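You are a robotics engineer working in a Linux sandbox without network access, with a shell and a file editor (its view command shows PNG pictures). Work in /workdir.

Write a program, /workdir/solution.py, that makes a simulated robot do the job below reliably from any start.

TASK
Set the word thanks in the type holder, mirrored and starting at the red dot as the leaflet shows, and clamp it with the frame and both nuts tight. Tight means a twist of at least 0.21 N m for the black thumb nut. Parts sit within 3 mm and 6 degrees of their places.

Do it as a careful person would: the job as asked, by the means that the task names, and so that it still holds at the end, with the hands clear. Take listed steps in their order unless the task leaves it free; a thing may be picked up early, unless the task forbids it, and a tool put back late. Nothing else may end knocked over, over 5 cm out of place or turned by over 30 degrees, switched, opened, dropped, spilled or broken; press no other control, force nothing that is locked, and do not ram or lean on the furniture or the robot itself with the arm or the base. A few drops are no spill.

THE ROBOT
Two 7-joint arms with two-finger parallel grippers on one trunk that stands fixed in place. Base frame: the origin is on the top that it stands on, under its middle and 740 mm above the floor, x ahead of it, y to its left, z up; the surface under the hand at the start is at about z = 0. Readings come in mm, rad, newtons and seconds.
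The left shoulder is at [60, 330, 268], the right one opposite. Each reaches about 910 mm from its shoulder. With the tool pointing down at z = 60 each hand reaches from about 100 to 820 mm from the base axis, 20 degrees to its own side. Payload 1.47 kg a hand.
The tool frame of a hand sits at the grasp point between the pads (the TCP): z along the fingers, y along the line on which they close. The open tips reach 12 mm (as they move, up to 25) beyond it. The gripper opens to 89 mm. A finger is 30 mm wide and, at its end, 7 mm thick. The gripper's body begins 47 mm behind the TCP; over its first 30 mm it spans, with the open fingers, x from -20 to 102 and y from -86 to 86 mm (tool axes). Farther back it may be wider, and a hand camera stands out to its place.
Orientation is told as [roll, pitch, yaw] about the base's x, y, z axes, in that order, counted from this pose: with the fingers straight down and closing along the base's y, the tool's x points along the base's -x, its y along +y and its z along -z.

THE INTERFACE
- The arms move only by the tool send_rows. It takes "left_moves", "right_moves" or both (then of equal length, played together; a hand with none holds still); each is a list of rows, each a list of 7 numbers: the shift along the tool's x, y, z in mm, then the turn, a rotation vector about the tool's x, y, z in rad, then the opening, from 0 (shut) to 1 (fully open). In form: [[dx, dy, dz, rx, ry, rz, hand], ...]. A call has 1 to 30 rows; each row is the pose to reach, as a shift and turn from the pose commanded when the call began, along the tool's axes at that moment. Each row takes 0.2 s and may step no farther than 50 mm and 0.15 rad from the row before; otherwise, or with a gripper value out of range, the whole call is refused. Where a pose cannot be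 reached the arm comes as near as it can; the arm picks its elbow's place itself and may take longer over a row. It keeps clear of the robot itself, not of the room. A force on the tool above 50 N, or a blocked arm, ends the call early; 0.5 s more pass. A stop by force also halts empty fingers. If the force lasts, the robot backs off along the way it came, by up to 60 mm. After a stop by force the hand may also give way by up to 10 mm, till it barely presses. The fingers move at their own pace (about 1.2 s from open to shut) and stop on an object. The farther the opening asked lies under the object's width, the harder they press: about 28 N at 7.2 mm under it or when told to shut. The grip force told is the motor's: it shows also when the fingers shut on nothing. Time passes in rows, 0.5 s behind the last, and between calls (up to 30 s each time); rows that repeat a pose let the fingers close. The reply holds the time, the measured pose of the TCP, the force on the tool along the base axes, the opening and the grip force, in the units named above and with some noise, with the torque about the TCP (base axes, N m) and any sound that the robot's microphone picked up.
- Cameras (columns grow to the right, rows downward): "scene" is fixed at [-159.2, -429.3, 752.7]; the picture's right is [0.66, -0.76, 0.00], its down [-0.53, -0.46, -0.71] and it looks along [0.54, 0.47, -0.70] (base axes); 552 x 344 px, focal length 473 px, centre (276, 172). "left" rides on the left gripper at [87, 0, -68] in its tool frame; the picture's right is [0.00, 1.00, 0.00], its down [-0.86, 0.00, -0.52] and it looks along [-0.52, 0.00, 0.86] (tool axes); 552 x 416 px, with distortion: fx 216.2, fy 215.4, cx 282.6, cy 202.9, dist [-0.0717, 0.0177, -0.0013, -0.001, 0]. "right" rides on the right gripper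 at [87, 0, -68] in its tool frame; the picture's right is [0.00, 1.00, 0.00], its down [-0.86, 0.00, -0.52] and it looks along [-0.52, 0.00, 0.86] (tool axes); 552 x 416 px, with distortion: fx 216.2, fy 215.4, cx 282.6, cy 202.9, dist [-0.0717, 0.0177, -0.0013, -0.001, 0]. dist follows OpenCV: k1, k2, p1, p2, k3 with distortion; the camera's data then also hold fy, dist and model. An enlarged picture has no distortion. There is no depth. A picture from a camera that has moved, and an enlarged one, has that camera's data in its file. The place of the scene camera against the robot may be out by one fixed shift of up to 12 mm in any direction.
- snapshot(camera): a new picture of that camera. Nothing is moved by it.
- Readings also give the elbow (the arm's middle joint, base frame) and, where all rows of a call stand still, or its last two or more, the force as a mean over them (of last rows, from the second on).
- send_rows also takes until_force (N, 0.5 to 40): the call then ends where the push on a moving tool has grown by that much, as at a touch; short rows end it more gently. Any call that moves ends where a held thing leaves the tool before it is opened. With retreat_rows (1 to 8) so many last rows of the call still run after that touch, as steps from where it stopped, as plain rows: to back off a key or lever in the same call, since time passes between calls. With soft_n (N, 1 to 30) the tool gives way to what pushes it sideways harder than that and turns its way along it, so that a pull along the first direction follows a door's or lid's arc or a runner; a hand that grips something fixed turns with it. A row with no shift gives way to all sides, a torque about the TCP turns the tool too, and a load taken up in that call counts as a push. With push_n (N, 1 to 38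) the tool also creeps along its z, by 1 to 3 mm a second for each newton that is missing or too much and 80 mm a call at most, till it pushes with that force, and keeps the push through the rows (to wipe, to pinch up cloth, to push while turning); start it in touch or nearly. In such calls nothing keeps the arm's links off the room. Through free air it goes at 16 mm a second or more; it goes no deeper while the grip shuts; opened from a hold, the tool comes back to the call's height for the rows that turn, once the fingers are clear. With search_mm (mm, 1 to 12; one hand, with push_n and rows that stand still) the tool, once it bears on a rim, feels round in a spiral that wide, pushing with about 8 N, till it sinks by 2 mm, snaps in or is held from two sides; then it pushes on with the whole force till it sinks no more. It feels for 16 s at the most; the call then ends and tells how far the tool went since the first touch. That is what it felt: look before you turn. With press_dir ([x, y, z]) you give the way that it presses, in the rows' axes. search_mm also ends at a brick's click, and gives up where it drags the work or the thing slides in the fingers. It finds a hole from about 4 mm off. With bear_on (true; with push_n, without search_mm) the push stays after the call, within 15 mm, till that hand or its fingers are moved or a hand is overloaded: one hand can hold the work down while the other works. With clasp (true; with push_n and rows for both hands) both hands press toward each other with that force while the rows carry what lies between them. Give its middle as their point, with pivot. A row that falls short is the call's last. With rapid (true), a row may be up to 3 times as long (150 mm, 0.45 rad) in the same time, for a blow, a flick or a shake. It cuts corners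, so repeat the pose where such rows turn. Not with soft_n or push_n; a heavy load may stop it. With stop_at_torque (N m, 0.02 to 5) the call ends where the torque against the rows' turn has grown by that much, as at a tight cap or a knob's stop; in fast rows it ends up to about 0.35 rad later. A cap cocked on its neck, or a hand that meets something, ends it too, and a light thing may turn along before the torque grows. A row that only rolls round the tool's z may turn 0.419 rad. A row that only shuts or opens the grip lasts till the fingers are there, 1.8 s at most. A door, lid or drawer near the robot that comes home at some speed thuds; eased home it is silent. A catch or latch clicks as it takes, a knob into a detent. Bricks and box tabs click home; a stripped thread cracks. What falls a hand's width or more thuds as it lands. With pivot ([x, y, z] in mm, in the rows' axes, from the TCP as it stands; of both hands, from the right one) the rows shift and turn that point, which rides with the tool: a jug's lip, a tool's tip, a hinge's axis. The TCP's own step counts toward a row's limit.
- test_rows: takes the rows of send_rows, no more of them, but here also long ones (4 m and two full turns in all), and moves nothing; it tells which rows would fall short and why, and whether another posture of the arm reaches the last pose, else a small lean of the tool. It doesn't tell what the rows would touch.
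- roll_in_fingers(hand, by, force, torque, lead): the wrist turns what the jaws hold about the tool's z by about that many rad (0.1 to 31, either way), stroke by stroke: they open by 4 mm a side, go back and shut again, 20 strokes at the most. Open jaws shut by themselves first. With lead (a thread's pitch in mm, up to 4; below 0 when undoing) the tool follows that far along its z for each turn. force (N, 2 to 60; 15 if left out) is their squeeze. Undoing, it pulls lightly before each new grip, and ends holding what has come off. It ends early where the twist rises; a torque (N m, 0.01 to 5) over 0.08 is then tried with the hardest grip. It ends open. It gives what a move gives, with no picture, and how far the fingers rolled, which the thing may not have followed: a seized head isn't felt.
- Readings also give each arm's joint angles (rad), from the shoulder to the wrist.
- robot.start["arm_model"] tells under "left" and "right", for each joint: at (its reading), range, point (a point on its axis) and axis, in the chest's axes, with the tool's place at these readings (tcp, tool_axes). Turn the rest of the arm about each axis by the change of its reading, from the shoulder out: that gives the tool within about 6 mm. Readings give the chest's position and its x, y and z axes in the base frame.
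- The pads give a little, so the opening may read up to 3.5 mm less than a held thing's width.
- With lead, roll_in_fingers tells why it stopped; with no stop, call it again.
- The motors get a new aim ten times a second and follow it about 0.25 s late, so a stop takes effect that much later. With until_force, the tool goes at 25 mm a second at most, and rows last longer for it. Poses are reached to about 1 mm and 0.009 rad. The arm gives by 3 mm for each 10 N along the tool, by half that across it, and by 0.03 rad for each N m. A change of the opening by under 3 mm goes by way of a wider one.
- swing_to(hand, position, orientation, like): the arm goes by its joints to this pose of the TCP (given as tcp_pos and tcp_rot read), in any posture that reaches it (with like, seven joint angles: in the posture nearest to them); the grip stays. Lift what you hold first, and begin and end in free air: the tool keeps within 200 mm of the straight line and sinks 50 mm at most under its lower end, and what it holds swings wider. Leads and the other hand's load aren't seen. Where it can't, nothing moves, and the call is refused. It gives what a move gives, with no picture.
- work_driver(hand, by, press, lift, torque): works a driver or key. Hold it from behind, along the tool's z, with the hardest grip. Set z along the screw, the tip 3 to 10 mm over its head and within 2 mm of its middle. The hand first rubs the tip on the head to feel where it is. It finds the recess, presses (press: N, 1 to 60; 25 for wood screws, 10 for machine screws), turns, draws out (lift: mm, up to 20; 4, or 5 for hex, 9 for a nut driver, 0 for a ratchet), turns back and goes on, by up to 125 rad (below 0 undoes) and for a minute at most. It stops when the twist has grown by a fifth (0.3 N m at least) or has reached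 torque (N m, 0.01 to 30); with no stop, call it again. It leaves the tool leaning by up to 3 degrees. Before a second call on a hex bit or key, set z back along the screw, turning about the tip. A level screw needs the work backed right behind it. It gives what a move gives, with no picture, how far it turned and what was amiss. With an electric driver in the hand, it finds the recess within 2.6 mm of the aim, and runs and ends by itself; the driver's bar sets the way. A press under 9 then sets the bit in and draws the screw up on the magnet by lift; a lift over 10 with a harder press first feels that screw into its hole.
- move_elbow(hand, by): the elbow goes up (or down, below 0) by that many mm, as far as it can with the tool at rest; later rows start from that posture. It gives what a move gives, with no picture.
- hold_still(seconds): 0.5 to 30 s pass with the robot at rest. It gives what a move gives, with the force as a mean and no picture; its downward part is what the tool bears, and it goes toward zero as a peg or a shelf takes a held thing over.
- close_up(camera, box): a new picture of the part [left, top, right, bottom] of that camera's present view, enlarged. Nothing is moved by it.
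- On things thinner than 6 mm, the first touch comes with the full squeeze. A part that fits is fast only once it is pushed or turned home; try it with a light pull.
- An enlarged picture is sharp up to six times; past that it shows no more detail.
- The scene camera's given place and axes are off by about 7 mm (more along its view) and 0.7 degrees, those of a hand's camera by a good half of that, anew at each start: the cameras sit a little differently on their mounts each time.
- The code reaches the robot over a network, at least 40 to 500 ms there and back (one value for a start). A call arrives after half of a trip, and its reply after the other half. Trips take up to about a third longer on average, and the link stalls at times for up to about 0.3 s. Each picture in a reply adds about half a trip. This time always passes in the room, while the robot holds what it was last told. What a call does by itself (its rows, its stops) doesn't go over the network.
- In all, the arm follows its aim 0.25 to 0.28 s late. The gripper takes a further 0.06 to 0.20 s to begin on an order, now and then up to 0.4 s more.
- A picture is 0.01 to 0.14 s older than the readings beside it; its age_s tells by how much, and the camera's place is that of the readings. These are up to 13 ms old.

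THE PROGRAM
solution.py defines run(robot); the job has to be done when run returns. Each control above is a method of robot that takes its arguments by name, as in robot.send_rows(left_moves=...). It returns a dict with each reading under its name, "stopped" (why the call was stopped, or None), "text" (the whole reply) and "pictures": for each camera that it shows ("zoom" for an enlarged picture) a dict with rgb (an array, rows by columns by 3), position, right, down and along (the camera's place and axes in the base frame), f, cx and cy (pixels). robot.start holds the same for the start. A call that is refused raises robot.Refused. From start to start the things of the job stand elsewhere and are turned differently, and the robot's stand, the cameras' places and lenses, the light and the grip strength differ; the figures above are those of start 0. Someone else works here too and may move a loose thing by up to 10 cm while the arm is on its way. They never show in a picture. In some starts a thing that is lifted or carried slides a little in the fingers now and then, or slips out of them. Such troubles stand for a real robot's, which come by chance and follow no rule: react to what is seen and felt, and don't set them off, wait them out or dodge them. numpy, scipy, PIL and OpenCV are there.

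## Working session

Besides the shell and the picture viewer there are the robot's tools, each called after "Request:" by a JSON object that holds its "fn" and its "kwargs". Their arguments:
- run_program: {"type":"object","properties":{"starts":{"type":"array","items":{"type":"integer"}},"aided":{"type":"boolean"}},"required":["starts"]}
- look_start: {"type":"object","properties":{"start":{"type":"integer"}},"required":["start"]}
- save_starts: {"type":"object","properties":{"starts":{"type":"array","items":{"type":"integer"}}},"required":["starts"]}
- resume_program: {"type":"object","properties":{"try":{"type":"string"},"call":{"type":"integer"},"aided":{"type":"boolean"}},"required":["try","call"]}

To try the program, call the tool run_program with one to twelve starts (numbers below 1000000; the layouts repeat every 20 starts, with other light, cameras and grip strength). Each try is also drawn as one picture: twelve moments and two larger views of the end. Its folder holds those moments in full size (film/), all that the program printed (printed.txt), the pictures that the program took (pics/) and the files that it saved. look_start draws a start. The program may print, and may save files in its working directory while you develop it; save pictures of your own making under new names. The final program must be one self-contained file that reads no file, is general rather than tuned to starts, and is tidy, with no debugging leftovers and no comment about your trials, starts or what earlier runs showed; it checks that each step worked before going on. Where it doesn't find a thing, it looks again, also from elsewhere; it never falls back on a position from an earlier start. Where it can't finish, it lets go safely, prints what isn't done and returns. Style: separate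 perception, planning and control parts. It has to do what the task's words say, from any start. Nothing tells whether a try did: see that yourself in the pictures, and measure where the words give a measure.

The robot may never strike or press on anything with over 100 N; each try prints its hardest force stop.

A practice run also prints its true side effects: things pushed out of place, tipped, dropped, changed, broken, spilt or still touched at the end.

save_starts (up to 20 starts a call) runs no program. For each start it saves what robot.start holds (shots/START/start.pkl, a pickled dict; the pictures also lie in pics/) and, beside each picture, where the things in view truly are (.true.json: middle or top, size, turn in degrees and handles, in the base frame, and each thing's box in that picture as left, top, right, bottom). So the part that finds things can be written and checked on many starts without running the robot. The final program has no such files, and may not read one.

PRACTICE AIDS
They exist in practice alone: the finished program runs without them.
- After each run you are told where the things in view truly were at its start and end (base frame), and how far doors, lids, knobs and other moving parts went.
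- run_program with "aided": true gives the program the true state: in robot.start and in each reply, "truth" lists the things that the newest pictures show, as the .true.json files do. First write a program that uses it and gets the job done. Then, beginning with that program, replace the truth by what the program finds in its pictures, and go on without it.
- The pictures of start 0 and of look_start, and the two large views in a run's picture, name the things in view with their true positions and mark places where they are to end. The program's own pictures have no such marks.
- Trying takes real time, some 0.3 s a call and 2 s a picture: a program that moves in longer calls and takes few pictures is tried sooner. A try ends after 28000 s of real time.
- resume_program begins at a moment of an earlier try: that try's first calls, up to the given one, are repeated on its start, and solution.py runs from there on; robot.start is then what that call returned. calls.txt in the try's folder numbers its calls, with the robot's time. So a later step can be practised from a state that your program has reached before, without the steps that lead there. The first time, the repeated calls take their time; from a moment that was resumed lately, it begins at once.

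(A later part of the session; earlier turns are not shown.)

```bash
cd /workdir; cat src/g_job.py
```

```text
# ======================================================================================
# Control: the job
# ======================================================================================

SQUEEZE = 12.0  # how much narrower than a part the fingers are told to close
SNUG_TWIST = 0.12  # N m; tells that a nut has come down on the frame
TIGHT_TWISTS = (0.35, 0.3, 0.26, 0.24)  # N m; the lower ones are for fingers that slip before the first
CARRY_STRIDE = 14.0
MOST_SETBACKS = 14
LOOKOUTS = [(300, 170, 180, 10), (290, 160, 90, 0), (270, 170, 10, 10), (290, 200, 250, 10)]  # x, y, yaw, pitch


def height_over(tool, hand):
    return (hand.pose - tool)[2, 3]


class Job:
    """Looks, moves and checks, step by step."""

    def __init__(self, robot):
        self.robot = robot
        self.hands = [Hand(robot, side) for side in ("left", "right")]
        self.scene = Scene([hand.arm.shoulder for hand in self.hands])
        self.planner = Planner(self.scene, self.hands)
        self.lookouts = itertools.cycle(LOOKOUTS)
        self.tight = []  # the seats whose nuts are tight

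    # ---- getting about ----

    def travel(self, hand, goal):
        """Swings an empty, upright hand to a goal. Any other one keeps to a trail, by rows."""
        hand.right_elbow()
        roadmap = self.planner.roadmap(hand)
        if hand.load or max(tilt(pose @ DOWN) for pose in (hand.aim, goal)) > 20:
            stride = CARRY_STRIDE if hand.load else 30
            return hand.follow(roadmap.trail(goal, stride), 1.3 * stride)
        while True:
            (start, _), *stops = roadmap.route(goal)
            hand.move(start, stride=20)
            try:
                for pose, joints in stops:
                    hand.swing(pose, joints)
            except self.robot.Refused:
                roadmap.barred.append(pose)
            else:
                return hand.move(goal, stride=15)

    def park(self, hand):
        place = self.planner.parking(hand)
        if not near(hand.aim, place, 10, 10):
            self.travel(hand, place)

    def innermost_first(self):
        return sorted(self.hands, key=lambda hand: hand.sign * hand.aim[1, 3])

    def make_room_for(self, hand):
        self.park(self.planner.other(hand))

    # ---- looking ----

    def prepare(self):
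        """Brings the hands over the table and finds each camera's place on its hand."""
        for hand in self.innermost_first():
            hand.set_gap(TYPE_DEPTH)
            for joints in first_postures(hand):
                hand.swing(hand.arm.forward(joints)[0], joints)
        for hand in self.hands:
            self.travel(hand, shift(*hand.aim[:3, 3]) @ turn("z", hand.sign * 90) @ DOWN)
            views = []
            for gap in (TYPE_DEPTH, FULL_GAP):
                hand.set_gap(gap)
                views.append(hand.look(moved(hand.pose, finger_outline(gap).edges[:, :3]), 10))
            calibrate(views)

    def survey(self):
        """Looks over the whole table with both hands and notes where everything is."""
        scene = self.scene
        x, y, yaw, pitch = next(self.lookouts)
        for hand in self.innermost_first():
            self.travel(hand, shift(x, hand.sign * y, 300) @ turn("z", hand.sign * yaw) @ turn("y", pitch) @ DOWN)
            hand.set_gap(FULL_GAP)
        views = [hand.overview() for hand in self.hands]
        if not scene.board:
            quality, board = find_board(views)
            if quality < LIKELY:
                raise Setback("the board was not found")
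            scene.board = board
        scene.loose = []
        self.find_holder(views)
        self.check_next_seat()
        if FRAME_SEAT not in scene.seated:
            self.find_frame(views)
        for thorough, own_side in itertools.product((False, True), (True, False)):
            for hand, view in zip(self.hands, views):
                self.find_small_things(hand, view, own_side, thorough)

    def find_holder(self, overviews):
        """Finds the holder. Its ends are told apart by the red dot or, once known, by its last pose."""
        scene, known = self.scene, self.scene.holder
        if known:
            with suppress(Setback):
                return self.measure_holder(*self.hands)
        first_yaw = heading(known.pose) @ turn("z", -90) if known else np.eye(4)
        for rough in spot_bars(overviews, known.shape if known else HOLDER, shift(z=BOARD_TOP) @ first_yaw)[:3]:
            views = [hand.look(rough.corners, 15) for hand in self.hands]
            quality, holder = max((settle_holder([view], rough, scene.board) for view in views), key=itemgetter(0))
            ends = turned_about(holder, (0, 180))
            redness = [max(dot_redness(view, end) for view in views) for end in ends]
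            if quality > LIKELY and (known or abs(redness[0] - redness[1]) > 0.12):
                scene.holder = holder if known else ends[np.argmax(redness)]
                return None
        raise Setback("the holder with its red dot was not found")

    def check_next_seat(self):
        """Notes a part that has reached its seat in spite of a setback."""
        scene = self.scene
        for seat, hand in itertools.product(SEATS[len(scene.seated):][:1], self.hands):
            if part := self.look_in_seat(hand, seat):
                return scene.fill(seat, part if seat.shape is NUT else seat.carried(scene.holder.pose))
        return None

    def nearest_first(self, part):
        return sorted(self.hands, key=lambda hand: length(hand.aim[:3, 3] - part.middle))

    def find_frame(self, overviews):
        level = (spot_bars(overviews, FRAME, shift(z=height))[0] for height in (RAIL_TOP, BOARD_TOP))
        for rough in itertools.chain(level, *(spot_blue_bars(view, self.scene.fixtures) for view in overviews)):
            if any(self.inspect(hand, rough) for hand in self.nearest_first(rough)):
                return

    def find_small_things(self, hand, overview, own_side, thorough):
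        """Takes a close look at each spot on one side of the table that no known thing explains.
        A thorough search, for a part that is still missing, takes in the holder and the frame too."""
        def known():
            small = [part for part in scene.loose if part.shape is not FRAME] + scene.contents()
            return scene.fixtures + (small if thorough else scene.things())

        scene = self.scene
        for place in spot_small_things(overview, known())[:16]:
            wanted = scene.unaccounted() and not (thorough and scene.count([*TYPES.values(), NUT]) >= len(SEATS) - 1)
            if wanted and (hand.sign * place[1] > 0) == own_side and overview.shows(place[None], known(), 4)[0]:
                view = hand.look(place[None], 42)
                rounds = itertools.islice(small_guesses(place, view.eye, scene), 2 + thorough)
                quality, part = recognise(view, rounds, scene)
                if quality > LIKELY and all(other.distance(part.middle) > 2 for other in scene.things()):
                    scene.loose.append(part)

    def inspect(self, hand, part):
        """Looks at the place of a loose part; gives what is there now, or None."""
        scene = self.scene
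        scene.forget(part)
        view = hand.look(part.corners, 18)
        if part.shape is FRAME:
            rounds = frame_guesses(part)
        else:
            own_rank = 0 if tilt(part.pose) < UPRIGHT else 1
            rounds = (groups + [[part]] if rank == own_rank else groups
                      for rank, groups in enumerate(small_guesses(part.middle, view.eye, scene)))
        quality, seen = recognise(view, rounds, scene)
        if quality < LIKELY:
            return None
        twins = [twin for twin in seen.twins() + turned_about(seen, (180,))
                 if score(twin, [view], scene.things()) > score(seen, [view], scene.things()) - 0.1]
        return scene.replace(part, most_like(part.pose, twins))

    def sees(self, hand, part):
        """Whether a loose part is in its place."""
        views, others = [hand.look(part.corners, 10)], self.scene.things(part)
        return score(fit(part, views, others=others), views, others) > 0.8 * LIKELY

    def find(self, seat):
        """The loose part for a seat, or a fallen type that may turn out to be it. One in the seat's way comes first."""
        def may_fit(part):
            fallen_type = part.shape in TYPES.values() and tilt(part.pose) > UPRIGHT
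            return part.shape is seat.shape or fallen_type and seat in LETTER_SEATS

        def rank(part):
            distance = length(part.middle - seat.carried(self.scene.holder.pose).middle)
            return distance > 50, part.shape is not seat.shape, tilt(part.pose)

        for _ in range(5):
            if parts := list(filter(may_fit, self.scene.loose)):
                return min(parts, key=rank)
            self.survey()
        raise Setback(f"the {seat.shape.name} was not found")

    def measure_holder(self, *hands):
        def measure(hand):
            view = hand.look(scene.holder.corners, 8)
            others = scene.loose + ([hand.load.carried(view.tool)] if hand.load else [])
            return settle_holder([view], scene.holder, scene.board, others)

        scene = self.scene
        quality, holder = max(map(measure, hands), key=itemgetter(0))
        if quality < LIKELY:
            raise Setback("the holder is no longer where it was")
        scene.holder = holder

    def measure_load(self, hand):
        """Finds how the held part sits in the fingers now; tells whether that worked."""
        quality, load = seen_in_fingers(hand.look(hand.load.carried(hand.pose).corners, 8), hand.load)
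        if quality > LIKELY:
            hand.load = load
        return quality > LIKELY

    def look_in_seat(self, hand, seat, rises=None):
        """The part that sits in a seat, or one of the rises above it; or None."""
        holder = self.scene.assembly(but=seat)
        if rises is None:
            rises = np.linspace(0, THREAD_LENGTH, 3) if seat.shape is NUT else (0,)
        places = [seat.carried(holder.pose @ shift(z=rise)) for rise in rises]
        view = hand.look(places[0].corners, 12)
        turns = range(-15, 15, 5) if seat.shape is NUT else (0,)
        found = [best_match([view], turned_about(place, turns), 3, [holder], SAME_LEVEL) for place in places]
        miss, quality, part = min(((length(part.middle - place.middle), quality, part)
                                   for place, (quality, part) in zip(places, found)), key=itemgetter(0))
        if quality < LIKELY or miss > 2.8:
            return None
        return places[0] if seat.shape is FRAME else part

    def confirm(self, hand, seat, rises=None):
        part = self.look_in_seat(hand, seat, rises)
        if not part:
            raise Setback(f"the {seat.shape.name} does not sit in its place")
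        self.scene.fill(seat, part)

    # ---- taking and setting down ----

    def fetch(self, seat):
        """Gets the part for a seat into a hand, held so that it can be seated; gives the hand."""
        failures = self.planner.failures
        for _ in range(14):
            part = self.find(seat)
            move = self.planner.next_move(part, seat)
            self.make_room_for(move.hand)
            failures.append((move.hand, part.pose @ move.grip.tool))
            try:
                part = self.approach(part, move)
            except NoWay:
                continue
            if part and not move.grip.width:
                self.drag(part, move)
                continue
            if part:
                self.pick(move.hand, part, move.grip)
                if move.goal is not None:
                    self.set_down(move.hand, move.goal)
            failures.pop()
            if move.hand.load:
                return move.hand
        raise Setback(f"the {seat.shape.name} could not be taken")

    def approach(self, part, move):
        """Brings the hand over a part and looks; gives the part if the move still suits it, or None."""
        hand, grip = move.hand, move.grip
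        hand.set_gap(grip.width + FINGER_PLAY)
        self.travel(hand, part.pose @ grip.tool @ shift(z=-STAND_OFF))
        seen = self.inspect(hand, part)
        suits = (seen and abs(seen.shape.corners - part.shape.corners).max() < 1 and near(seen.pose, part.pose, 6, 10)
                 and (seen.shape is part.shape or move.goal is not None)
                 and self.planner.grip_cost(hand, seen.pose, grip, seen) < np.inf)
        return seen if suits else None

    def drag(self, part, move):
        """Draws a part out of a tight place with the tips of the shut fingers."""
        hand, tool = move.hand, part.pose @ move.grip.tool
        step = shift(*(move.goal - part.pose)[:2, 3])
        hand.set_gap(0)
        hand.move(shift(z=8) @ tool, stride=10)
        hand.feel(shift(z=-5) @ tool, 3, stride=1)
        hand.press(paced([hand.aim, step @ hand.aim], 4), 5, UP)
        hand.move(hand.aim @ shift(z=-STAND_OFF), stride=15)
        self.inspect(hand, self.scene.replace(part, part.carried(step)))

    def reach_in(self, hand, goal, part=None):
        """Brings the open fingers round a part, after a last look whether it is still there."""
        if hand.feel(goal @ shift(z=-28), 8, stride=5):
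            raise Setback("the hand met something on its way")
        hand.trim(goal @ shift(z=-28), 1.0)
        if part and not self.sees(hand, part):
            raise Setback(f"the {part.shape.name} is no longer where it was")
        if hand.feel(hand.aim @ shift(z=28), 8, stride=4):
            raise Setback("the fingers met something on their way")
        hand.trim(goal, 0.8)

    def pick(self, hand, part, grip):
        self.reach_in(hand, part.pose @ grip.tool, part)
        hand.set_gap(grip.width - SQUEEZE)
        if not -4.5 < hand.gap - grip.width < 2:
            hand.set_gap(hand.gap + FINGER_PLAY)
            raise Setback(f"the fingers missed the {part.shape.name}")
        self.scene.forget(part)
        hand.load = Part(part.shape, inverse(grip.tool))
        hand.source = hand.load.carried(hand.pose).pose
        hand.move(self.planner.lift(hand), stride=10)

    def release(self, hand):
        """Opens the fingers and backs off; gives the part as it was left."""
        part, hand.load = hand.load.carried(hand.pose), None
        hand.set_gap(hand.gap + FINGER_PLAY + 2)
        hand.move(hand.aim @ shift(z=-STAND_OFF), stride=15)
        return part

    def set_down(self, hand, goal):
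        tool = goal @ inverse(hand.load.pose)
        self.travel(hand, shift(z=CARRY_HEIGHT) @ tool)
        self.measure_load(hand)
        if self.planner.grip_cost(hand, goal, hand.grip) < HARD:
            hand.move(shift(z=CARRY_HEIGHT) @ goal @ hand.grip.tool, stride=8)
        self.inspect(hand, self.put_down(hand))

    def put_down(self, hand):
        """Lowers the load until it rests, and lets go; gives the part as it was left."""
        height = hand.load.carried(hand.aim).lowest
        if not hand.feel(shift(z=min(0.0, BOARD_TOP + 4 - height)) @ hand.aim, 6, stride=4):
            hand.feel(shift(z=-BOARD_TOP - 6) @ hand.aim, 4, stride=1)
        return self.release(hand)

    def let_go(self, hand):
        """Draws a hand back and sets down whatever it still holds."""
        with suppress(Setback):
            if hand.aim[2, 3] < 100:
                hand.move(hand.aim @ shift(z=-45), stride=8)
        if hand.load:
            for goal in [*self.planner.set_downs(hand, hand.load.shape, hand.grip, np.eye(4))[:3], hand.source]:
                with suppress(NoWay):
                    return self.set_down(hand, goal)
            self.put_down(hand)
        return None

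    # ---- seating ----

    def raised(self, hand, rise):
        """A hand's commanded pose, shifted along the holder's studs."""
        return shift(*rise * self.scene.holder.pose[:3, 2]) @ hand.aim

    def hover(self, hand, seat, offset):
        """Holds the load at an offset from its seat and measures it and the holder there.
        Gives the tool pose for any offset from the seat, along the holder's axes."""
        def tool_for(x=0.0, y=0.0, z=0.0):
            return self.scene.holder.pose @ shift(x, y, z) @ twin.pose @ inverse(hand.load.pose)

        cost, twin = self.planner.seating(hand, hand.grip, seat.carried(shift(z=2)))
        twin = most_like(twin.pose, seat.twins())
        if cost == np.inf:
            raise Setback(f"the {seat.shape.name} cannot be seated as it is held")
        self.travel(hand, tool_for(*offset))
        if not self.measure_load(hand):
            raise Setback(f"the {seat.shape.name} does not sit in the fingers as it should")
        self.measure_holder(hand)
        return tool_for

    def seat_letter(self, hand, seat):
        """Lowers the type into the pocket a little off the row, then slides it up to it."""
        packed, over_wall = (POCKET_LENGTH - ROW_LENGTH) / 2, WALL_TOP - PLATE_TOP + 3
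        for _ in range(4):
            tool_for = self.hover(hand, seat, (-3.5, 0, LETTER_HEIGHT + 10))
            hand.move(tool_for(-3.5, 0, LETTER_HEIGHT + 4), stride=10)
            if not hand.feel(tool_for(-3.5, 0, over_wall), 6, stride=4):
                hand.feel(tool_for(-0.3, 0, over_wall), 6)
                hand.trim(tool_for(-0.3, 0, over_wall), 0.9)
                hand.feel(self.raised(hand, -over_wall - 1), 8, stride=1.5)
                hand.rest()
                if height_over(tool_for(), hand) < 2.2:
                    hand.feel(tool_for(packed + 0.8), 6, stride=0.7)
                    hand.move(tool_for(packed - 0.2))
                    return self.release(hand)
            hand.move(self.raised(hand, 15), stride=10)
        raise Setback(f"the {seat.shape.name} does not go into the holder")

    def seat_frame(self, hand, seat):
        """Lowers the frame's window over the letters and its holes over the studs."""
        over_letters = PLATE_TOP + LETTER_HEIGHT - BOSS_TOP + 2
        for _ in range(6):
            tool_for = self.hover(hand, seat, (0, 0, over_letters + 8))
            hand.move(tool_for(z=over_letters), stride=4)
            hand.trim(tool_for(z=over_letters), 0.7, lever=STUD_X)
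            hand.feel(self.raised(hand, -over_letters - 1), 7, stride=1.2)
            hand.rest()
            if height_over(tool_for(), hand) < 2.5:
                return self.release(hand)
            hand.move(tool_for(z=over_letters), stride=4)
        raise Setback("the frame does not go over the letters")

    def seat_nut(self, hand, seat):
        """Feels the nut onto its stud and slides it down to the thread."""
        for _ in range(4):
            tool_for = self.hover(hand, seat, (0, 0, NUT_HEIGHT + 18))
            hand.move(tool_for(z=NUT_HEIGHT + 2), stride=5)
            hand.trim(tool_for(z=NUT_HEIGHT + 2), 0.8)
            hand.feel(self.raised(hand, THREAD_LENGTH - NUT_HEIGHT - 2.5), 6, stride=1)
            if height_over(tool_for(z=THREAD_LENGTH), hand) > 3:
                hand.press([hand.aim] * 10, 8, self.scene.holder.pose[:3, 2], search_mm=3)
            if height_over(tool_for(z=THREAD_LENGTH), hand) < 3:
                return self.release(hand)
            hand.move(self.raised(hand, 12), stride=5)
        raise Setback("the nut does not go onto its stud")

    def fill(self, seat):
        hand = self.fetch(seat)
        {FRAME: self.seat_frame, NUT: self.seat_nut}.get(seat.shape, self.seat_letter)(hand, seat)
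        self.confirm(hand, seat)

    def tighten(self, seat):
        """Runs a nut down stroke by stroke with a light grip, then twists it tight with the hardest."""
        scene = self.scene
        nut = Part(NUT, rigid(scene.seated[seat].pose[:3, :3], seat.pose[:3, 3]))
        hand, start, degrees = self.planner.strokes(nut.carried(scene.holder.pose))
        self.make_room_for(hand)
        hand.set_gap(NUT_FLATS + FINGER_PLAY)
        self.travel(hand, start @ shift(z=-STAND_OFF))
        on_holder = inverse(scene.holder.pose) @ start
        self.measure_holder(hand)
        start = scene.holder.pose @ on_holder
        self.reach_in(hand, start)

        def stroke(gap, degrees, torque, stride):
            hand.move(start)
            hand.set_gap(gap)
            if abs(hand.gap - NUT_FLATS) > 2.5:
                raise Setback("the fingers missed the nut")
            reached = hand.screw(scene.holder.pose[:3, 2], degrees, torque, stride)
            hand.set_gap(NUT_FLATS + FINGER_PLAY - 2)
            return reached

        strokes = range(int(1.5 * THREAD_LENGTH / THREAD_PITCH * 360 / degrees))
        tight = any(any(stroke(NUT_FLATS - 4.5, degrees, SNUG_TWIST, 8) for _ in strokes) and stroke(0, 30, torque, 1.2)
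                    for torque in TIGHT_TWISTS)
        hand.move(hand.aim @ shift(z=-STAND_OFF), stride=15)
        if not tight:
            raise Setback("the nut has not come down tight")
        scene.fill(seat, nut.carried(scene.holder.pose))
        self.measure_holder(hand)
        self.confirm(hand, seat, rises=(0,))
        self.tight.append(seat)

    def work(self):
        for hand in self.hands:
            self.let_go(hand)
        if not self.scene.board:
            self.prepare()
        self.survey()
        for seat in SEATS:
            if seat not in self.scene.seated:
                self.fill(seat)
            if seat in NUT_SEATS and seat not in self.tight:
                self.tighten(seat)

    def withdraw(self):
        """Empties the hands and takes them clear, as far as that can be done."""
        for hand in self.hands:
            with suppress(Setback, self.robot.Refused):
                self.let_go(hand)
            with suppress(Setback, self.robot.Refused):
                if hand.load:
                    self.put_down(hand)
                if self.scene.board:
                    self.park(hand)

    def undone(self):
        return ([f"the {seat.shape.name} is not in its place" for seat in SEATS if seat not in self.scene.seated]
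                + ["a nut is not tight" for seat in NUT_SEATS if seat not in self.tight])


def run(robot):
    job = Job(robot)
    setbacks = Counter()  # for each stage of the job
    while job.undone() and setbacks[len(job.undone())] < MOST_SETBACKS:
        try:
            job.work()
        except (Setback, robot.Refused) as setback:
            print(f"Setback: {setback}.")
            setbacks[len(job.undone())] += 1
    job.withdraw()
    print("Not done: " + "; ".join(job.undone()) + "." if job.undone() else "The word is set and clamped.")
```

```bash
cd /workdir; cat src/e_plan.py
```

```text
# ======================================================================================
# Planning: grips and moves
# ======================================================================================

FINGER_PLAY = 10.0  # how much wider than a part the fingers open
STAND_OFF = 70.0  # from how far behind a grip the part is looked at
STEEPEST_TOOL = 66.0
LEANS = [turn("y", lean) for lean in (0, -12, 12, -24, 24)]  # of the tool, for seats in a tight place
CARRY_HEIGHT = 22.0  # low, but so that the finger tips clear a part that has fallen from them
DRAG_LENGTH = 40.0
TRAVEL_HEIGHTS = (110, 0, 150, 200, 270)  # the usual one first
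SIDESTEPS = at_height(ring(80, 6)[:, ::-1], 15)
DETOURS = [(-55, 400, 160), (-40, 290, 200), (-25, 240, 220), (0, 240, 200), (25, 240, 200)]  # bearing, radius, height


@dataclass(eq=False)
class Grip:
    """The tool's pose in a part's frame and the width that the fingers close on."""

    tool: np.ndarray
    width: float
    weakness: float = 0.0

    def twins(self, shape):
        """The same grip from each side from which a shape looks the same."""
        return [Grip(yaw @ self.tool, self.width, self.weakness) for yaw in yaws(360 / shape.symmetry)]


@dataclass(eq=False)
class Move:
    """A hand takes a part to its seat or, with a goal, sets it down elsewhere."""

    cost: float
    hand: "Hand"
    grip: Grip
    goal: np.ndarray = None

    def __lt__(self, other):
        return self.cost < other.cost


NO_MOVE = Move(np.inf, None, None)
EASY, HARD = 1.8, 3.5  # costs from which one more move, or several, are worth a thought


def effort(first, last):
    """About how many seconds a swing between two postures takes."""
    return 0.8 + abs(last - first).max()


def round_shoulder(hand, bearing, radius, height, yaw):
    """An upright tool pose, given from the hand's shoulder; the bearing counts outward."""
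    return (shift(*hand.arm.shoulder[:2]) @ turn("z", hand.sign * bearing) @ shift(radius, 0, height)
            @ turn("z", hand.sign * yaw) @ DOWN)


def first_postures(hand):
    """The way to the table while the room is still unknown: close round the shoulder, without turning the wrist."""
    x, y, _ = hand.aim[:3, 3] - hand.arm.shoulder
    outward = hand.sign * np.degrees(np.arctan2(y, x))
    drawn_in = [(outward, 230), (-15, 230)] if outward > -15 else []
    return [np.r_[hand.arm.solve(round_shoulder(hand, bearing, radius, 300, 0))[:6], hand.joints[6]]
            for bearing, radius in (*drawn_in, (-36, 272))]


def setting_grips(shape):
    """Grips from above with which a part can be seated."""
    if shape is NUT:
        width, tips, turns = NUT_FLATS, (4.5, 6.5, 8.5), LEANS
    elif shape is FRAME:
        width, tips, turns = FRAME_WIDTH, (-2.5, 1.2), LEANS[:1]
    else:
        width, tips, turns = TYPE_DEPTH, (16, 20), [lean @ yaw for lean in LEANS[:3] for yaw in yaws(180)]
    for axes, (rank, tip) in itertools.product(turns, enumerate(tips)):
        tool = shift(z=tip + tip_reach(width)) @ axes @ DOWN
        if shape in TYPES.values():  # the fingers stay clear of the foot and of the letter before
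            x, _, z = moved(tool, gripper_shape(width).cloud).T
            tool = shift(shape.corners[:, 0].max() - 3 - x[z < LETTER_HEIGHT].max(), 0, tip - z.min()) @ tool
        yield Grip(tool, width, 0.3 * rank + tilt(axes) / 40)


def side_attitudes(shape):
    """The attitudes halfway to upright: a small part lies on a side, the frame leans so that it sinks flat."""
    if shape is FRAME:
        return [turn("x", -40), turn("x", 40)]
    return [turn("y", 90) @ yaw for yaw in yaws(60 if shape is NUT else 180)]


def grip_faces(shape):
    """Pairs of opposite faces: their middle with y across them, their distance and half sizes."""
    if shape is NUT:
        return [(shift(z=8.5) @ yaw, NUT_FLATS, (3, 5)) for yaw in yaws(30, 180)]
    if shape is FRAME:
        return ([(shift(x, y, FRAME_HEIGHT / 2), FRAME_WIDTH - 2 * abs(y), (12, 2))
                 for x, y in grid((0, -30, 30), (0, -17, 17))]
                + [(shift(x, y, FRAME_HEIGHT / 2) @ turn("x", 90), FRAME_HEIGHT, (12, 10))
                   for x, y in grid((-81, 81), (-12, 12))])
    half, body = shape.corners[:, 0].max(), shift(z=(FOOT_HEIGHT + TYPE_HEIGHT) / 2)
    return [(body, TYPE_DEPTH, (half, 11)), (shift(z=FOOT_HEIGHT / 2), FOOT_DEPTH, (half, 6)),
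            (shift(z=TYPE_HEIGHT / 2) @ turn("z", 90), 2 * half, (TYPE_DEPTH / 2, 16)),
            (shift(z=LETTER_HEIGHT / 2) @ turn("x", 90), LETTER_HEIGHT, (half - 2, 8))]


def turning_grips(part, attitude, obstacles):
    """Grips with which a part can be taken as it lies and set down in another attitude."""
    ground = Part(part.shape, attitude).lowest + (1 if part.shape is FRAME else 2.5)
    for middle, width, (half_x, half_z) in grip_faces(part.shape):
        face = moved(middle, grid(np.linspace(-half_x, half_x, 9), [0], np.linspace(-half_z, half_z, 9)))
        fingers = Shape("fingers", gripper_shape(width + 7).solids[:4])
        for roll in np.arange(0, 360, 7.5):
            tool = middle @ turn("y", roll)
            if max(tilt(pose @ tool @ DOWN) for pose in (part.pose, attitude)) > STEEPEST_TOOL:
                continue
            options = []
            for aside, depth in grid(np.arange(-16, 17, 4), np.arange(-6, 13)):
                pose = tool @ shift(aside, 0, depth - tip_reach(width))
                x, _, z = moved(inverse(pose), face).T
                options.append((np.mean((abs(x) < 14) & (z < tip_reach(width) - 1)) - abs(aside) / 400, pose))
            for cover, pose in sorted(options, key=lambda option: -option[0]):
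                points = moved(pose, fingers.cloud)
                if (cover > 0.18 and moved(attitude, points)[:, 2].min() > ground
                        and moved(part.pose, points)[:, 2].min() > 2
                        and Part(fingers, pose).distance(part.shape.cloud).min() > 3
                        and clearance(Part(fingers, part.pose @ pose), obstacles) > 2):
                    yield from (Grip(pose @ yaw, width, 1 - cover) for yaw in yaws(180))
                    break


def dragging_grips(part):
    """Grips of no width: the shut fingers stand in the frame's window, or rest with an edge on a small part."""
    if part.shape is FRAME:
        for x, lean, yaw in itertools.product((-35, 0, 35), (-20, 0, 20), yaws(180)):
            yield Grip(shift(x) @ turn("y", lean) @ yaw @ shift(z=tip_reach(0) + 2 + abs(lean) / 3) @ DOWN, 0)
        return
    points = part.cloud[length((part.cloud - part.middle)[:, :2]) < part.shape.radius / 8 + 6]
    top = points[points[:, 2] > points[:, 2].max() - 1.5].mean(0)
    tips = at_height(rectangle(FINGER_HALF - 2, 6), tip_reach(0))
    for bearing, yaw in itertools.product(yaws(30), yaws(90)):
        axes = bearing @ turn("y", 45) @ yaw @ DOWN
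        corners = moved(axes, tips)
        contact = corners[corners[:, 2] < corners[:, 2].min() + 0.1].mean(0)
        yield Grip(inverse(part.pose) @ shift(*top - contact) @ axes, 0)


class Roadmap:
    """Finds ways that keep an arm and its load clear of everything. A stop is (tool pose, joints)."""

    def __init__(self, hand, obstacles, other_arm, things):
        self.hand, self.arm, self.obstacles, self.other_arm = hand, hand.arm, obstacles, other_arm
        self.barred = []  # poses that the robot has refused
        self.footprints = hand.load and KDTree(np.vstack([part.cloud[:, :2] for part in things]))

    def room(self, joints):
        """The distances from the obstacles and from the robot itself."""
        tool = self.arm.forward(joints)[0]
        least = min(clearance(body.carried(tool), self.obstacles) for body in self.hand.bodies)
        return np.minimum(self.arm.rooms(joints, self.obstacles, self.other_arm), (least, np.inf))

    def free(self, first, last):
        start, end = self.room(first), self.room(last)
        least = np.minimum(start - 2, 0.6 * np.minimum(start, end).clip(0, (20, 10)))
        postures = np.linspace(first, last, int(10 * effort(first, last)))[1:-1]
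        return all(end > least) and all(all(self.room(joints) > least) for joints in postures)

    def hazard(self, first, last):
        """The cost of the length of a leg, and more of that on which the load hangs over other things."""
        if not self.hand.load:
            return 0.0
        track = np.array([self.arm.forward(joints)[0][:2, 3] for joints in np.linspace(first, last, 12)])
        exposed = ramp(self.footprints.query((track[1:] + track[:-1]) / 2)[0], 35, 15)
        return length(np.diff(track, axis=0)) @ (1 + 12 * exposed) / 400

    def stops(self, poses):
        pairs = [(pose, self.arm.solve(pose)) for pose in poses
                 if not any(near(pose, bar, 1, 1) for bar in self.barred)]
        return [(pose, joints) for pose, joints in pairs if joints is not None and self.arm.strain(joints) < np.inf]

    def above(self, pose, joints):
        """The stops straight above one that can be reached from it."""
        poses = [shift(z=rise) @ pose for rise in {max(0.0, z - pose[2, 3]) for z in TRAVEL_HEIGHTS}]
        pairs = [(pose, self.arm.solve(pose, joints)) for pose in poses]
        return [(pose, raised) for pose, raised in pairs if raised is not None and self.free(joints, raised)]

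    def route(self, goal):
        """The quickest way: the hand rises to the first stop, swings to the others and sinks to the goal."""
        hand = self.hand
        detours = [round_shoulder(hand, *detour, yaw) for detour in DETOURS for yaw in (90, 180, 270)]
        detours += [shift(*step) @ pose for step in SIDESTEPS for pose in (hand.aim, goal)]
        ends = self.stops(pose for end in self.stops([goal]) for pose, _ in self.above(*end))
        targets = ends + [stop for stop in self.stops(detours) if min(self.room(stop[1])) > 5]
        stops = targets + self.above(hand.aim, hand.joints)
        climbs = [abs(pose[2, 3] - TRAVEL_HEIGHTS[0]) / 100 for pose, _ in stops]
        queue, reached = [(0.0, climbs[index], [index]) for index in range(len(targets), len(stops))], set()
        while queue and ends:
            _, spent, way = heapq.heappop(queue)
            joints = stops[way[-1]][1]
            if way[-1] in reached or len(way) > 1 and not self.free(stops[way[-2]][1], joints):
                continue
            if way[-1] < len(ends):
                return [stops[index] for index in way]
            reached.add(way[-1])
            for index, (_, posture) in enumerate(targets):
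                total = spent + effort(joints, posture) + self.hazard(joints, posture)
                rest = climbs[index] if index < len(ends) else effort(posture, ends[0][1])
                heapq.heappush(queue, (total + rest, total, way + [index]))
        raise NoWay(f"no free way for the {hand.side} hand")

    def lowest(self, tool, joints):
        """The height to which the tool can sink from a pose to carry its load low."""
        spare = self.hand.load.carried(tool).lowest - BOARD_TOP - CARRY_HEIGHT
        steps = int(np.ceil(spare / 12))
        for _ in range(steps):
            lower = shift(z=-spare / steps) @ tool
            joints = self.arm.solve(lower, joints)
            if joints is None or min(self.room(joints)) < 12:
                break
            tool = lower
        return tool[2, 3]

    def trail(self, goal, stride):
        """Tool poses a stride apart along the route to a goal; a load keeps as low as it can."""
        stops = self.route(goal)
        postures = [stops[0][1]]
        for (start, first), (end, last) in zip(stops, stops[1:]):
            steps = max(apart(start, end)[0] / stride, abs(last - first).max() / 0.1)
            postures += list(np.linspace(first, last, int(1.2 * steps) + 2)[1:])
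        poses = np.array([self.arm.forward(joints)[0] for joints in postures])
        if self.hand.load:
            order = np.arange(len(poses))
            slopes = stride * (abs(order[:, None] - order) - 1).clip(0)
            heights = ([self.lowest(*stop) for stop in zip(poses, postures)] - slopes).max(1)
            poses[:, 2, 3] = np.minimum(poses[:, 2, 3], heights)
        return [*poses, goal]


class Planner:
    """Chooses hands, grips, free places and routes."""

    def __init__(self, scene, hands):
        self.scene, self.hands = scene, hands
        self.failures = []  # (hand, tool pose) of grips that did not work

    def obstacles(self, but=None):
        return [part for part in (self.scene.board, *self.scene.fixtures, *self.scene.things(but)) if part]

    def other(self, hand):
        return next(other for other in self.hands if other is not hand)

    @lru_cache(maxsize=None)
    def parking(self, hand):
        """The free pose that keeps a hand farthest out of the other one's way."""
        bodies = [Part(hand_shape(FULL_GAP), round_shoulder(hand, bearing, 245, 220, yaw))
                  for bearing in range(-10, 51, 5) for yaw in range(60, 301, 30)]
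        return max(bodies, key=lambda body: (min(20, clearance(body, self.scene.fixtures)),
                                             (hand.sign * body.cloud[:, 1]).min())).pose

    @lru_cache(maxsize=None)
    def parked(self, hand):
        return hand.arm.balls(hand.arm.solve(self.parking(hand)))

    def cost(self, hand, tool, gaps, but=None):
        """How awkward a tool pose is; infinite where it cannot be reached or something is in the way."""
        bodies = [Part(hand_shape(round(gap)), tool) for gap in gaps]
        room = min(clearance(body, self.obstacles(but)) for body in bodies)
        joints = hand.arm.solve(tool) if room > 0.5 else None
        if joints is None:
            return np.inf
        rooms = np.minimum(hand.arm.rooms(joints, self.scene.fixtures, self.parked(self.other(hand))),
                           (clearance(bodies[0], self.scene.fixtures), 30))
        crowding = 0.5 / room + (1 - min(rooms) / 30) ** 2 if min(rooms) > 0 else np.inf
        crossing = max(0.0, 100 - hand.sign * tool[1, 3]) / 800
        failures = sum(other is hand and near(tool, pose, 15, 20) for other, pose in self.failures)
        turning = abs(joints - hand.joints).max() / 30
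        slant = tilt(tool @ DOWN) / 200 + 0.4 * ramp(tilt(tool @ NOMINAL_MOUNT @ DOWN), 50, 70)
        return hand.arm.strain(joints) + crowding + crossing + turning + failures + slant

    def grip_cost(self, hand, pose, grip, but=None):
        """The cost of holding a part at a pose with a grip, and of the way there."""
        tool, wide = pose @ grip.tool, grip.width + FINGER_PLAY
        cost = self.cost(hand, tool, (wide, grip.width), but)
        return cost if cost == np.inf else max(cost, self.cost(hand, tool @ shift(z=-STAND_OFF), (wide,), but))

    def seating(self, hand, grip, seat, but=None):
        """(cost, twin) for the easiest way to fill a seat with a part held by a grip."""
        return min(((self.grip_cost(hand, self.scene.holder.pose @ twin.pose, grip, but), twin)
                    for twin in seat.twins()), key=lambda pair: pair[0])

    def picks(self, part, grips, count):
        """For each hand the easiest moves that take a part with one of the grips, sorted by cost."""
        moves = []
        for hand in self.hands:
            own = [Move(grip.weakness + self.grip_cost(hand, part.pose, grip, part), hand, grip) for grip in grips]
            moves += sorted(own)[:count]
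        return sorted(move for move in moves if move.cost < np.inf)

    def seatings(self, seat, but):
        """The easiest moves that fill a seat, not counting the taking of the part."""
        moves = sorted(Move(grip.weakness + self.seating(hand, grip, seat, but)[0], hand, grip)
                       for hand in self.hands for grip in setting_grips(seat.shape))
        return [move for move in moves[:16] if move.cost < np.inf]

    def seating_move(self, part, seatings):
        best = NO_MOVE
        for move in seatings:
            if move.cost < best.cost and tilt(part.pose) < UPRIGHT:
                best = min(best, *(Move(move.cost + self.grip_cost(move.hand, part.pose, grip, part), move.hand, grip)
                                   for grip in move.grip.twins(part.shape)))
        return best

    def free_places(self, hand, shape, but=None):
        """Some places on the board with room round them: handy for a hand, then for both."""
        places = moved(self.scene.board.pose, grid(np.arange(-110, 91, 20), np.arange(-260, 261, 20), [RAIL_TOP - 2]))
        room = np.min([part.distance(places) for part in (*self.scene.fixtures, *self.scene.things(but))], 0)
        merit = np.where(room < min(35, shape.radius + 10), -np.inf, room.clip(max=70))
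        own, other = (abs(length((places - each.arm.shoulder)[:, :2]) - 380) / 6 for each in (hand, self.other(hand)))
        for stretch in (own, own, own, np.maximum(own, other), np.maximum(own, other)):
            if merit.max() > -np.inf:
                place = places[np.argmax(merit - stretch)]
                merit[length(places - place) < 70] = -np.inf
                yield place

    def set_downs(self, hand, shape, grip, attitude, but=None):
        """Poses at which a hand can set a part down in an attitude, the easy ones first."""
        goals = [rested(shape, yaw @ attitude, place, BOARD_TOP)
                 for place in self.free_places(hand, shape, but) for yaw in yaws(30)]
        goals = [(self.grip_cost(hand, goal.pose, grip, but), goal.pose) for goal in goals
                 if clearance(goal, self.scene.fixtures + self.scene.things(but)) > 5]
        return [pose for cost, pose in sorted(goals, key=itemgetter(0)) if cost < np.inf]

    def turning_move(self, part, attitude, sequel=None):
        """Sets a part down in an attitude, if possible so that the move which the sequel plans is easy."""
        best, good_enough = NO_MOVE, EASY
        for move in self.picks(part, list(turning_grips(part, attitude, self.obstacles(part))), 3):
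            for goal in self.set_downs(move.hand, part.shape, move.grip, attitude, part)[:12]:
                after = min(HARD, sequel(Part(part.shape, goal)).cost) if sequel else 0
                best = min(best, Move(max(move.cost, after) + 0.5, move.hand, move.grip, goal))
                good_enough += 0.06
                if best.cost < max(move.cost, good_enough) + 0.6:
                    return best
        return best

    def dragging_move(self, part):
        """Draws a part toward more room with the shut fingers."""
        walls = [self.scene.holder, *self.scene.fixtures]
        least = min(0.0, clearance(part, [self.scene.board, *walls]))
        steps = [step for step in ring(DRAG_LENGTH, 16)
                 if all(clearance(part.carried(shift(*share * step, 2)), [self.scene.board, *walls]) > least
                        for share in (0.3, 0.6, 1))]
        steps.sort(key=lambda step: -min(wall.distance(part.middle + (*step, 0)) for wall in walls))
        moves = self.picks(part, list(dragging_grips(part)), 8)
        for step, move in itertools.product(steps, moves):
            goal = shift(*step) @ part.pose
            if self.grip_cost(move.hand, goal, move.grip, part) < np.inf:
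                return Move(HARD + move.cost, move.hand, move.grip, goal)
        return NO_MOVE

    def next_move(self, part, seat):
        """Takes a part to its seat. Where that is not easy, stands it or else lays it in a free place."""
        seatings = self.seatings(seat, part)
        if not seatings:
            raise Setback(f"no hand can reach the seat of the {seat.shape.name}")
        to_seat = partial(self.seating_move, seatings=seatings)
        stand_up = partial(self.turning_move, attitude=np.eye(4))
        best = to_seat(part)
        if best.cost > EASY:
            best = min(best, stand_up(part, sequel=part.shape is seat.shape and to_seat))
        as_it_lies = [rigid(part.pose[:3, :3])] if tilt(part.pose) > UPRIGHT and part.shape is not FRAME else []
        for attitude in side_attitudes(part.shape) + as_it_lies:
            if best.cost > HARD:
                best = min(best, self.turning_move(part, attitude, stand_up))
        if best.cost > HARD + 1:
            best = min(best, self.dragging_move(part))
        if best.cost == np.inf:
            raise Setback(f"no hand can reach the {part.shape.name} where it is")
        return best

    def strokes(self, nut):
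        """(hand, tool pose, degrees): where and how far a hand can turn a seated nut in one stroke."""
        options = []
        for hand, lean in itertools.product(self.hands, LEANS):
            tools = [nut.pose @ shift(z=7 + tip_reach(NUT_FLATS)) @ DOWN @ yaw @ lean for yaw in yaws(15)]
            costs = [self.grip_cost(hand, tool, Grip(np.eye(4), NUT_FLATS + 4)) + tilt(lean) / 40 for tool in tools] * 2
            options += [(max(costs[first:first + steps + 1]) + 4 / steps, hand, tools[first], 15 * steps)
                        for first in range(0, 24, 2) for steps in range(2, 11, 2)]
        cost, *stroke = min(options, key=lambda option: option[0])
        if cost == np.inf:
            raise Setback("no hand has room to turn the nut")
        return stroke

    def lift(self, hand):
        """The pose to which a hand lifts what it has taken: straight up, or back where that is roomier."""
        return max((shift(z=CARRY_HEIGHT) @ hand.aim, shift(z=5) @ hand.aim @ shift(z=-50)),
                   key=lambda tool: min(10, *(clearance(body.carried(tool), self.obstacles()) for body in hand.bodies)))

    def roadmap(self, hand):
        other = self.other(hand)
        return Roadmap(hand, self.obstacles(), other.arm.balls(other.joints), self.scene.things())
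```

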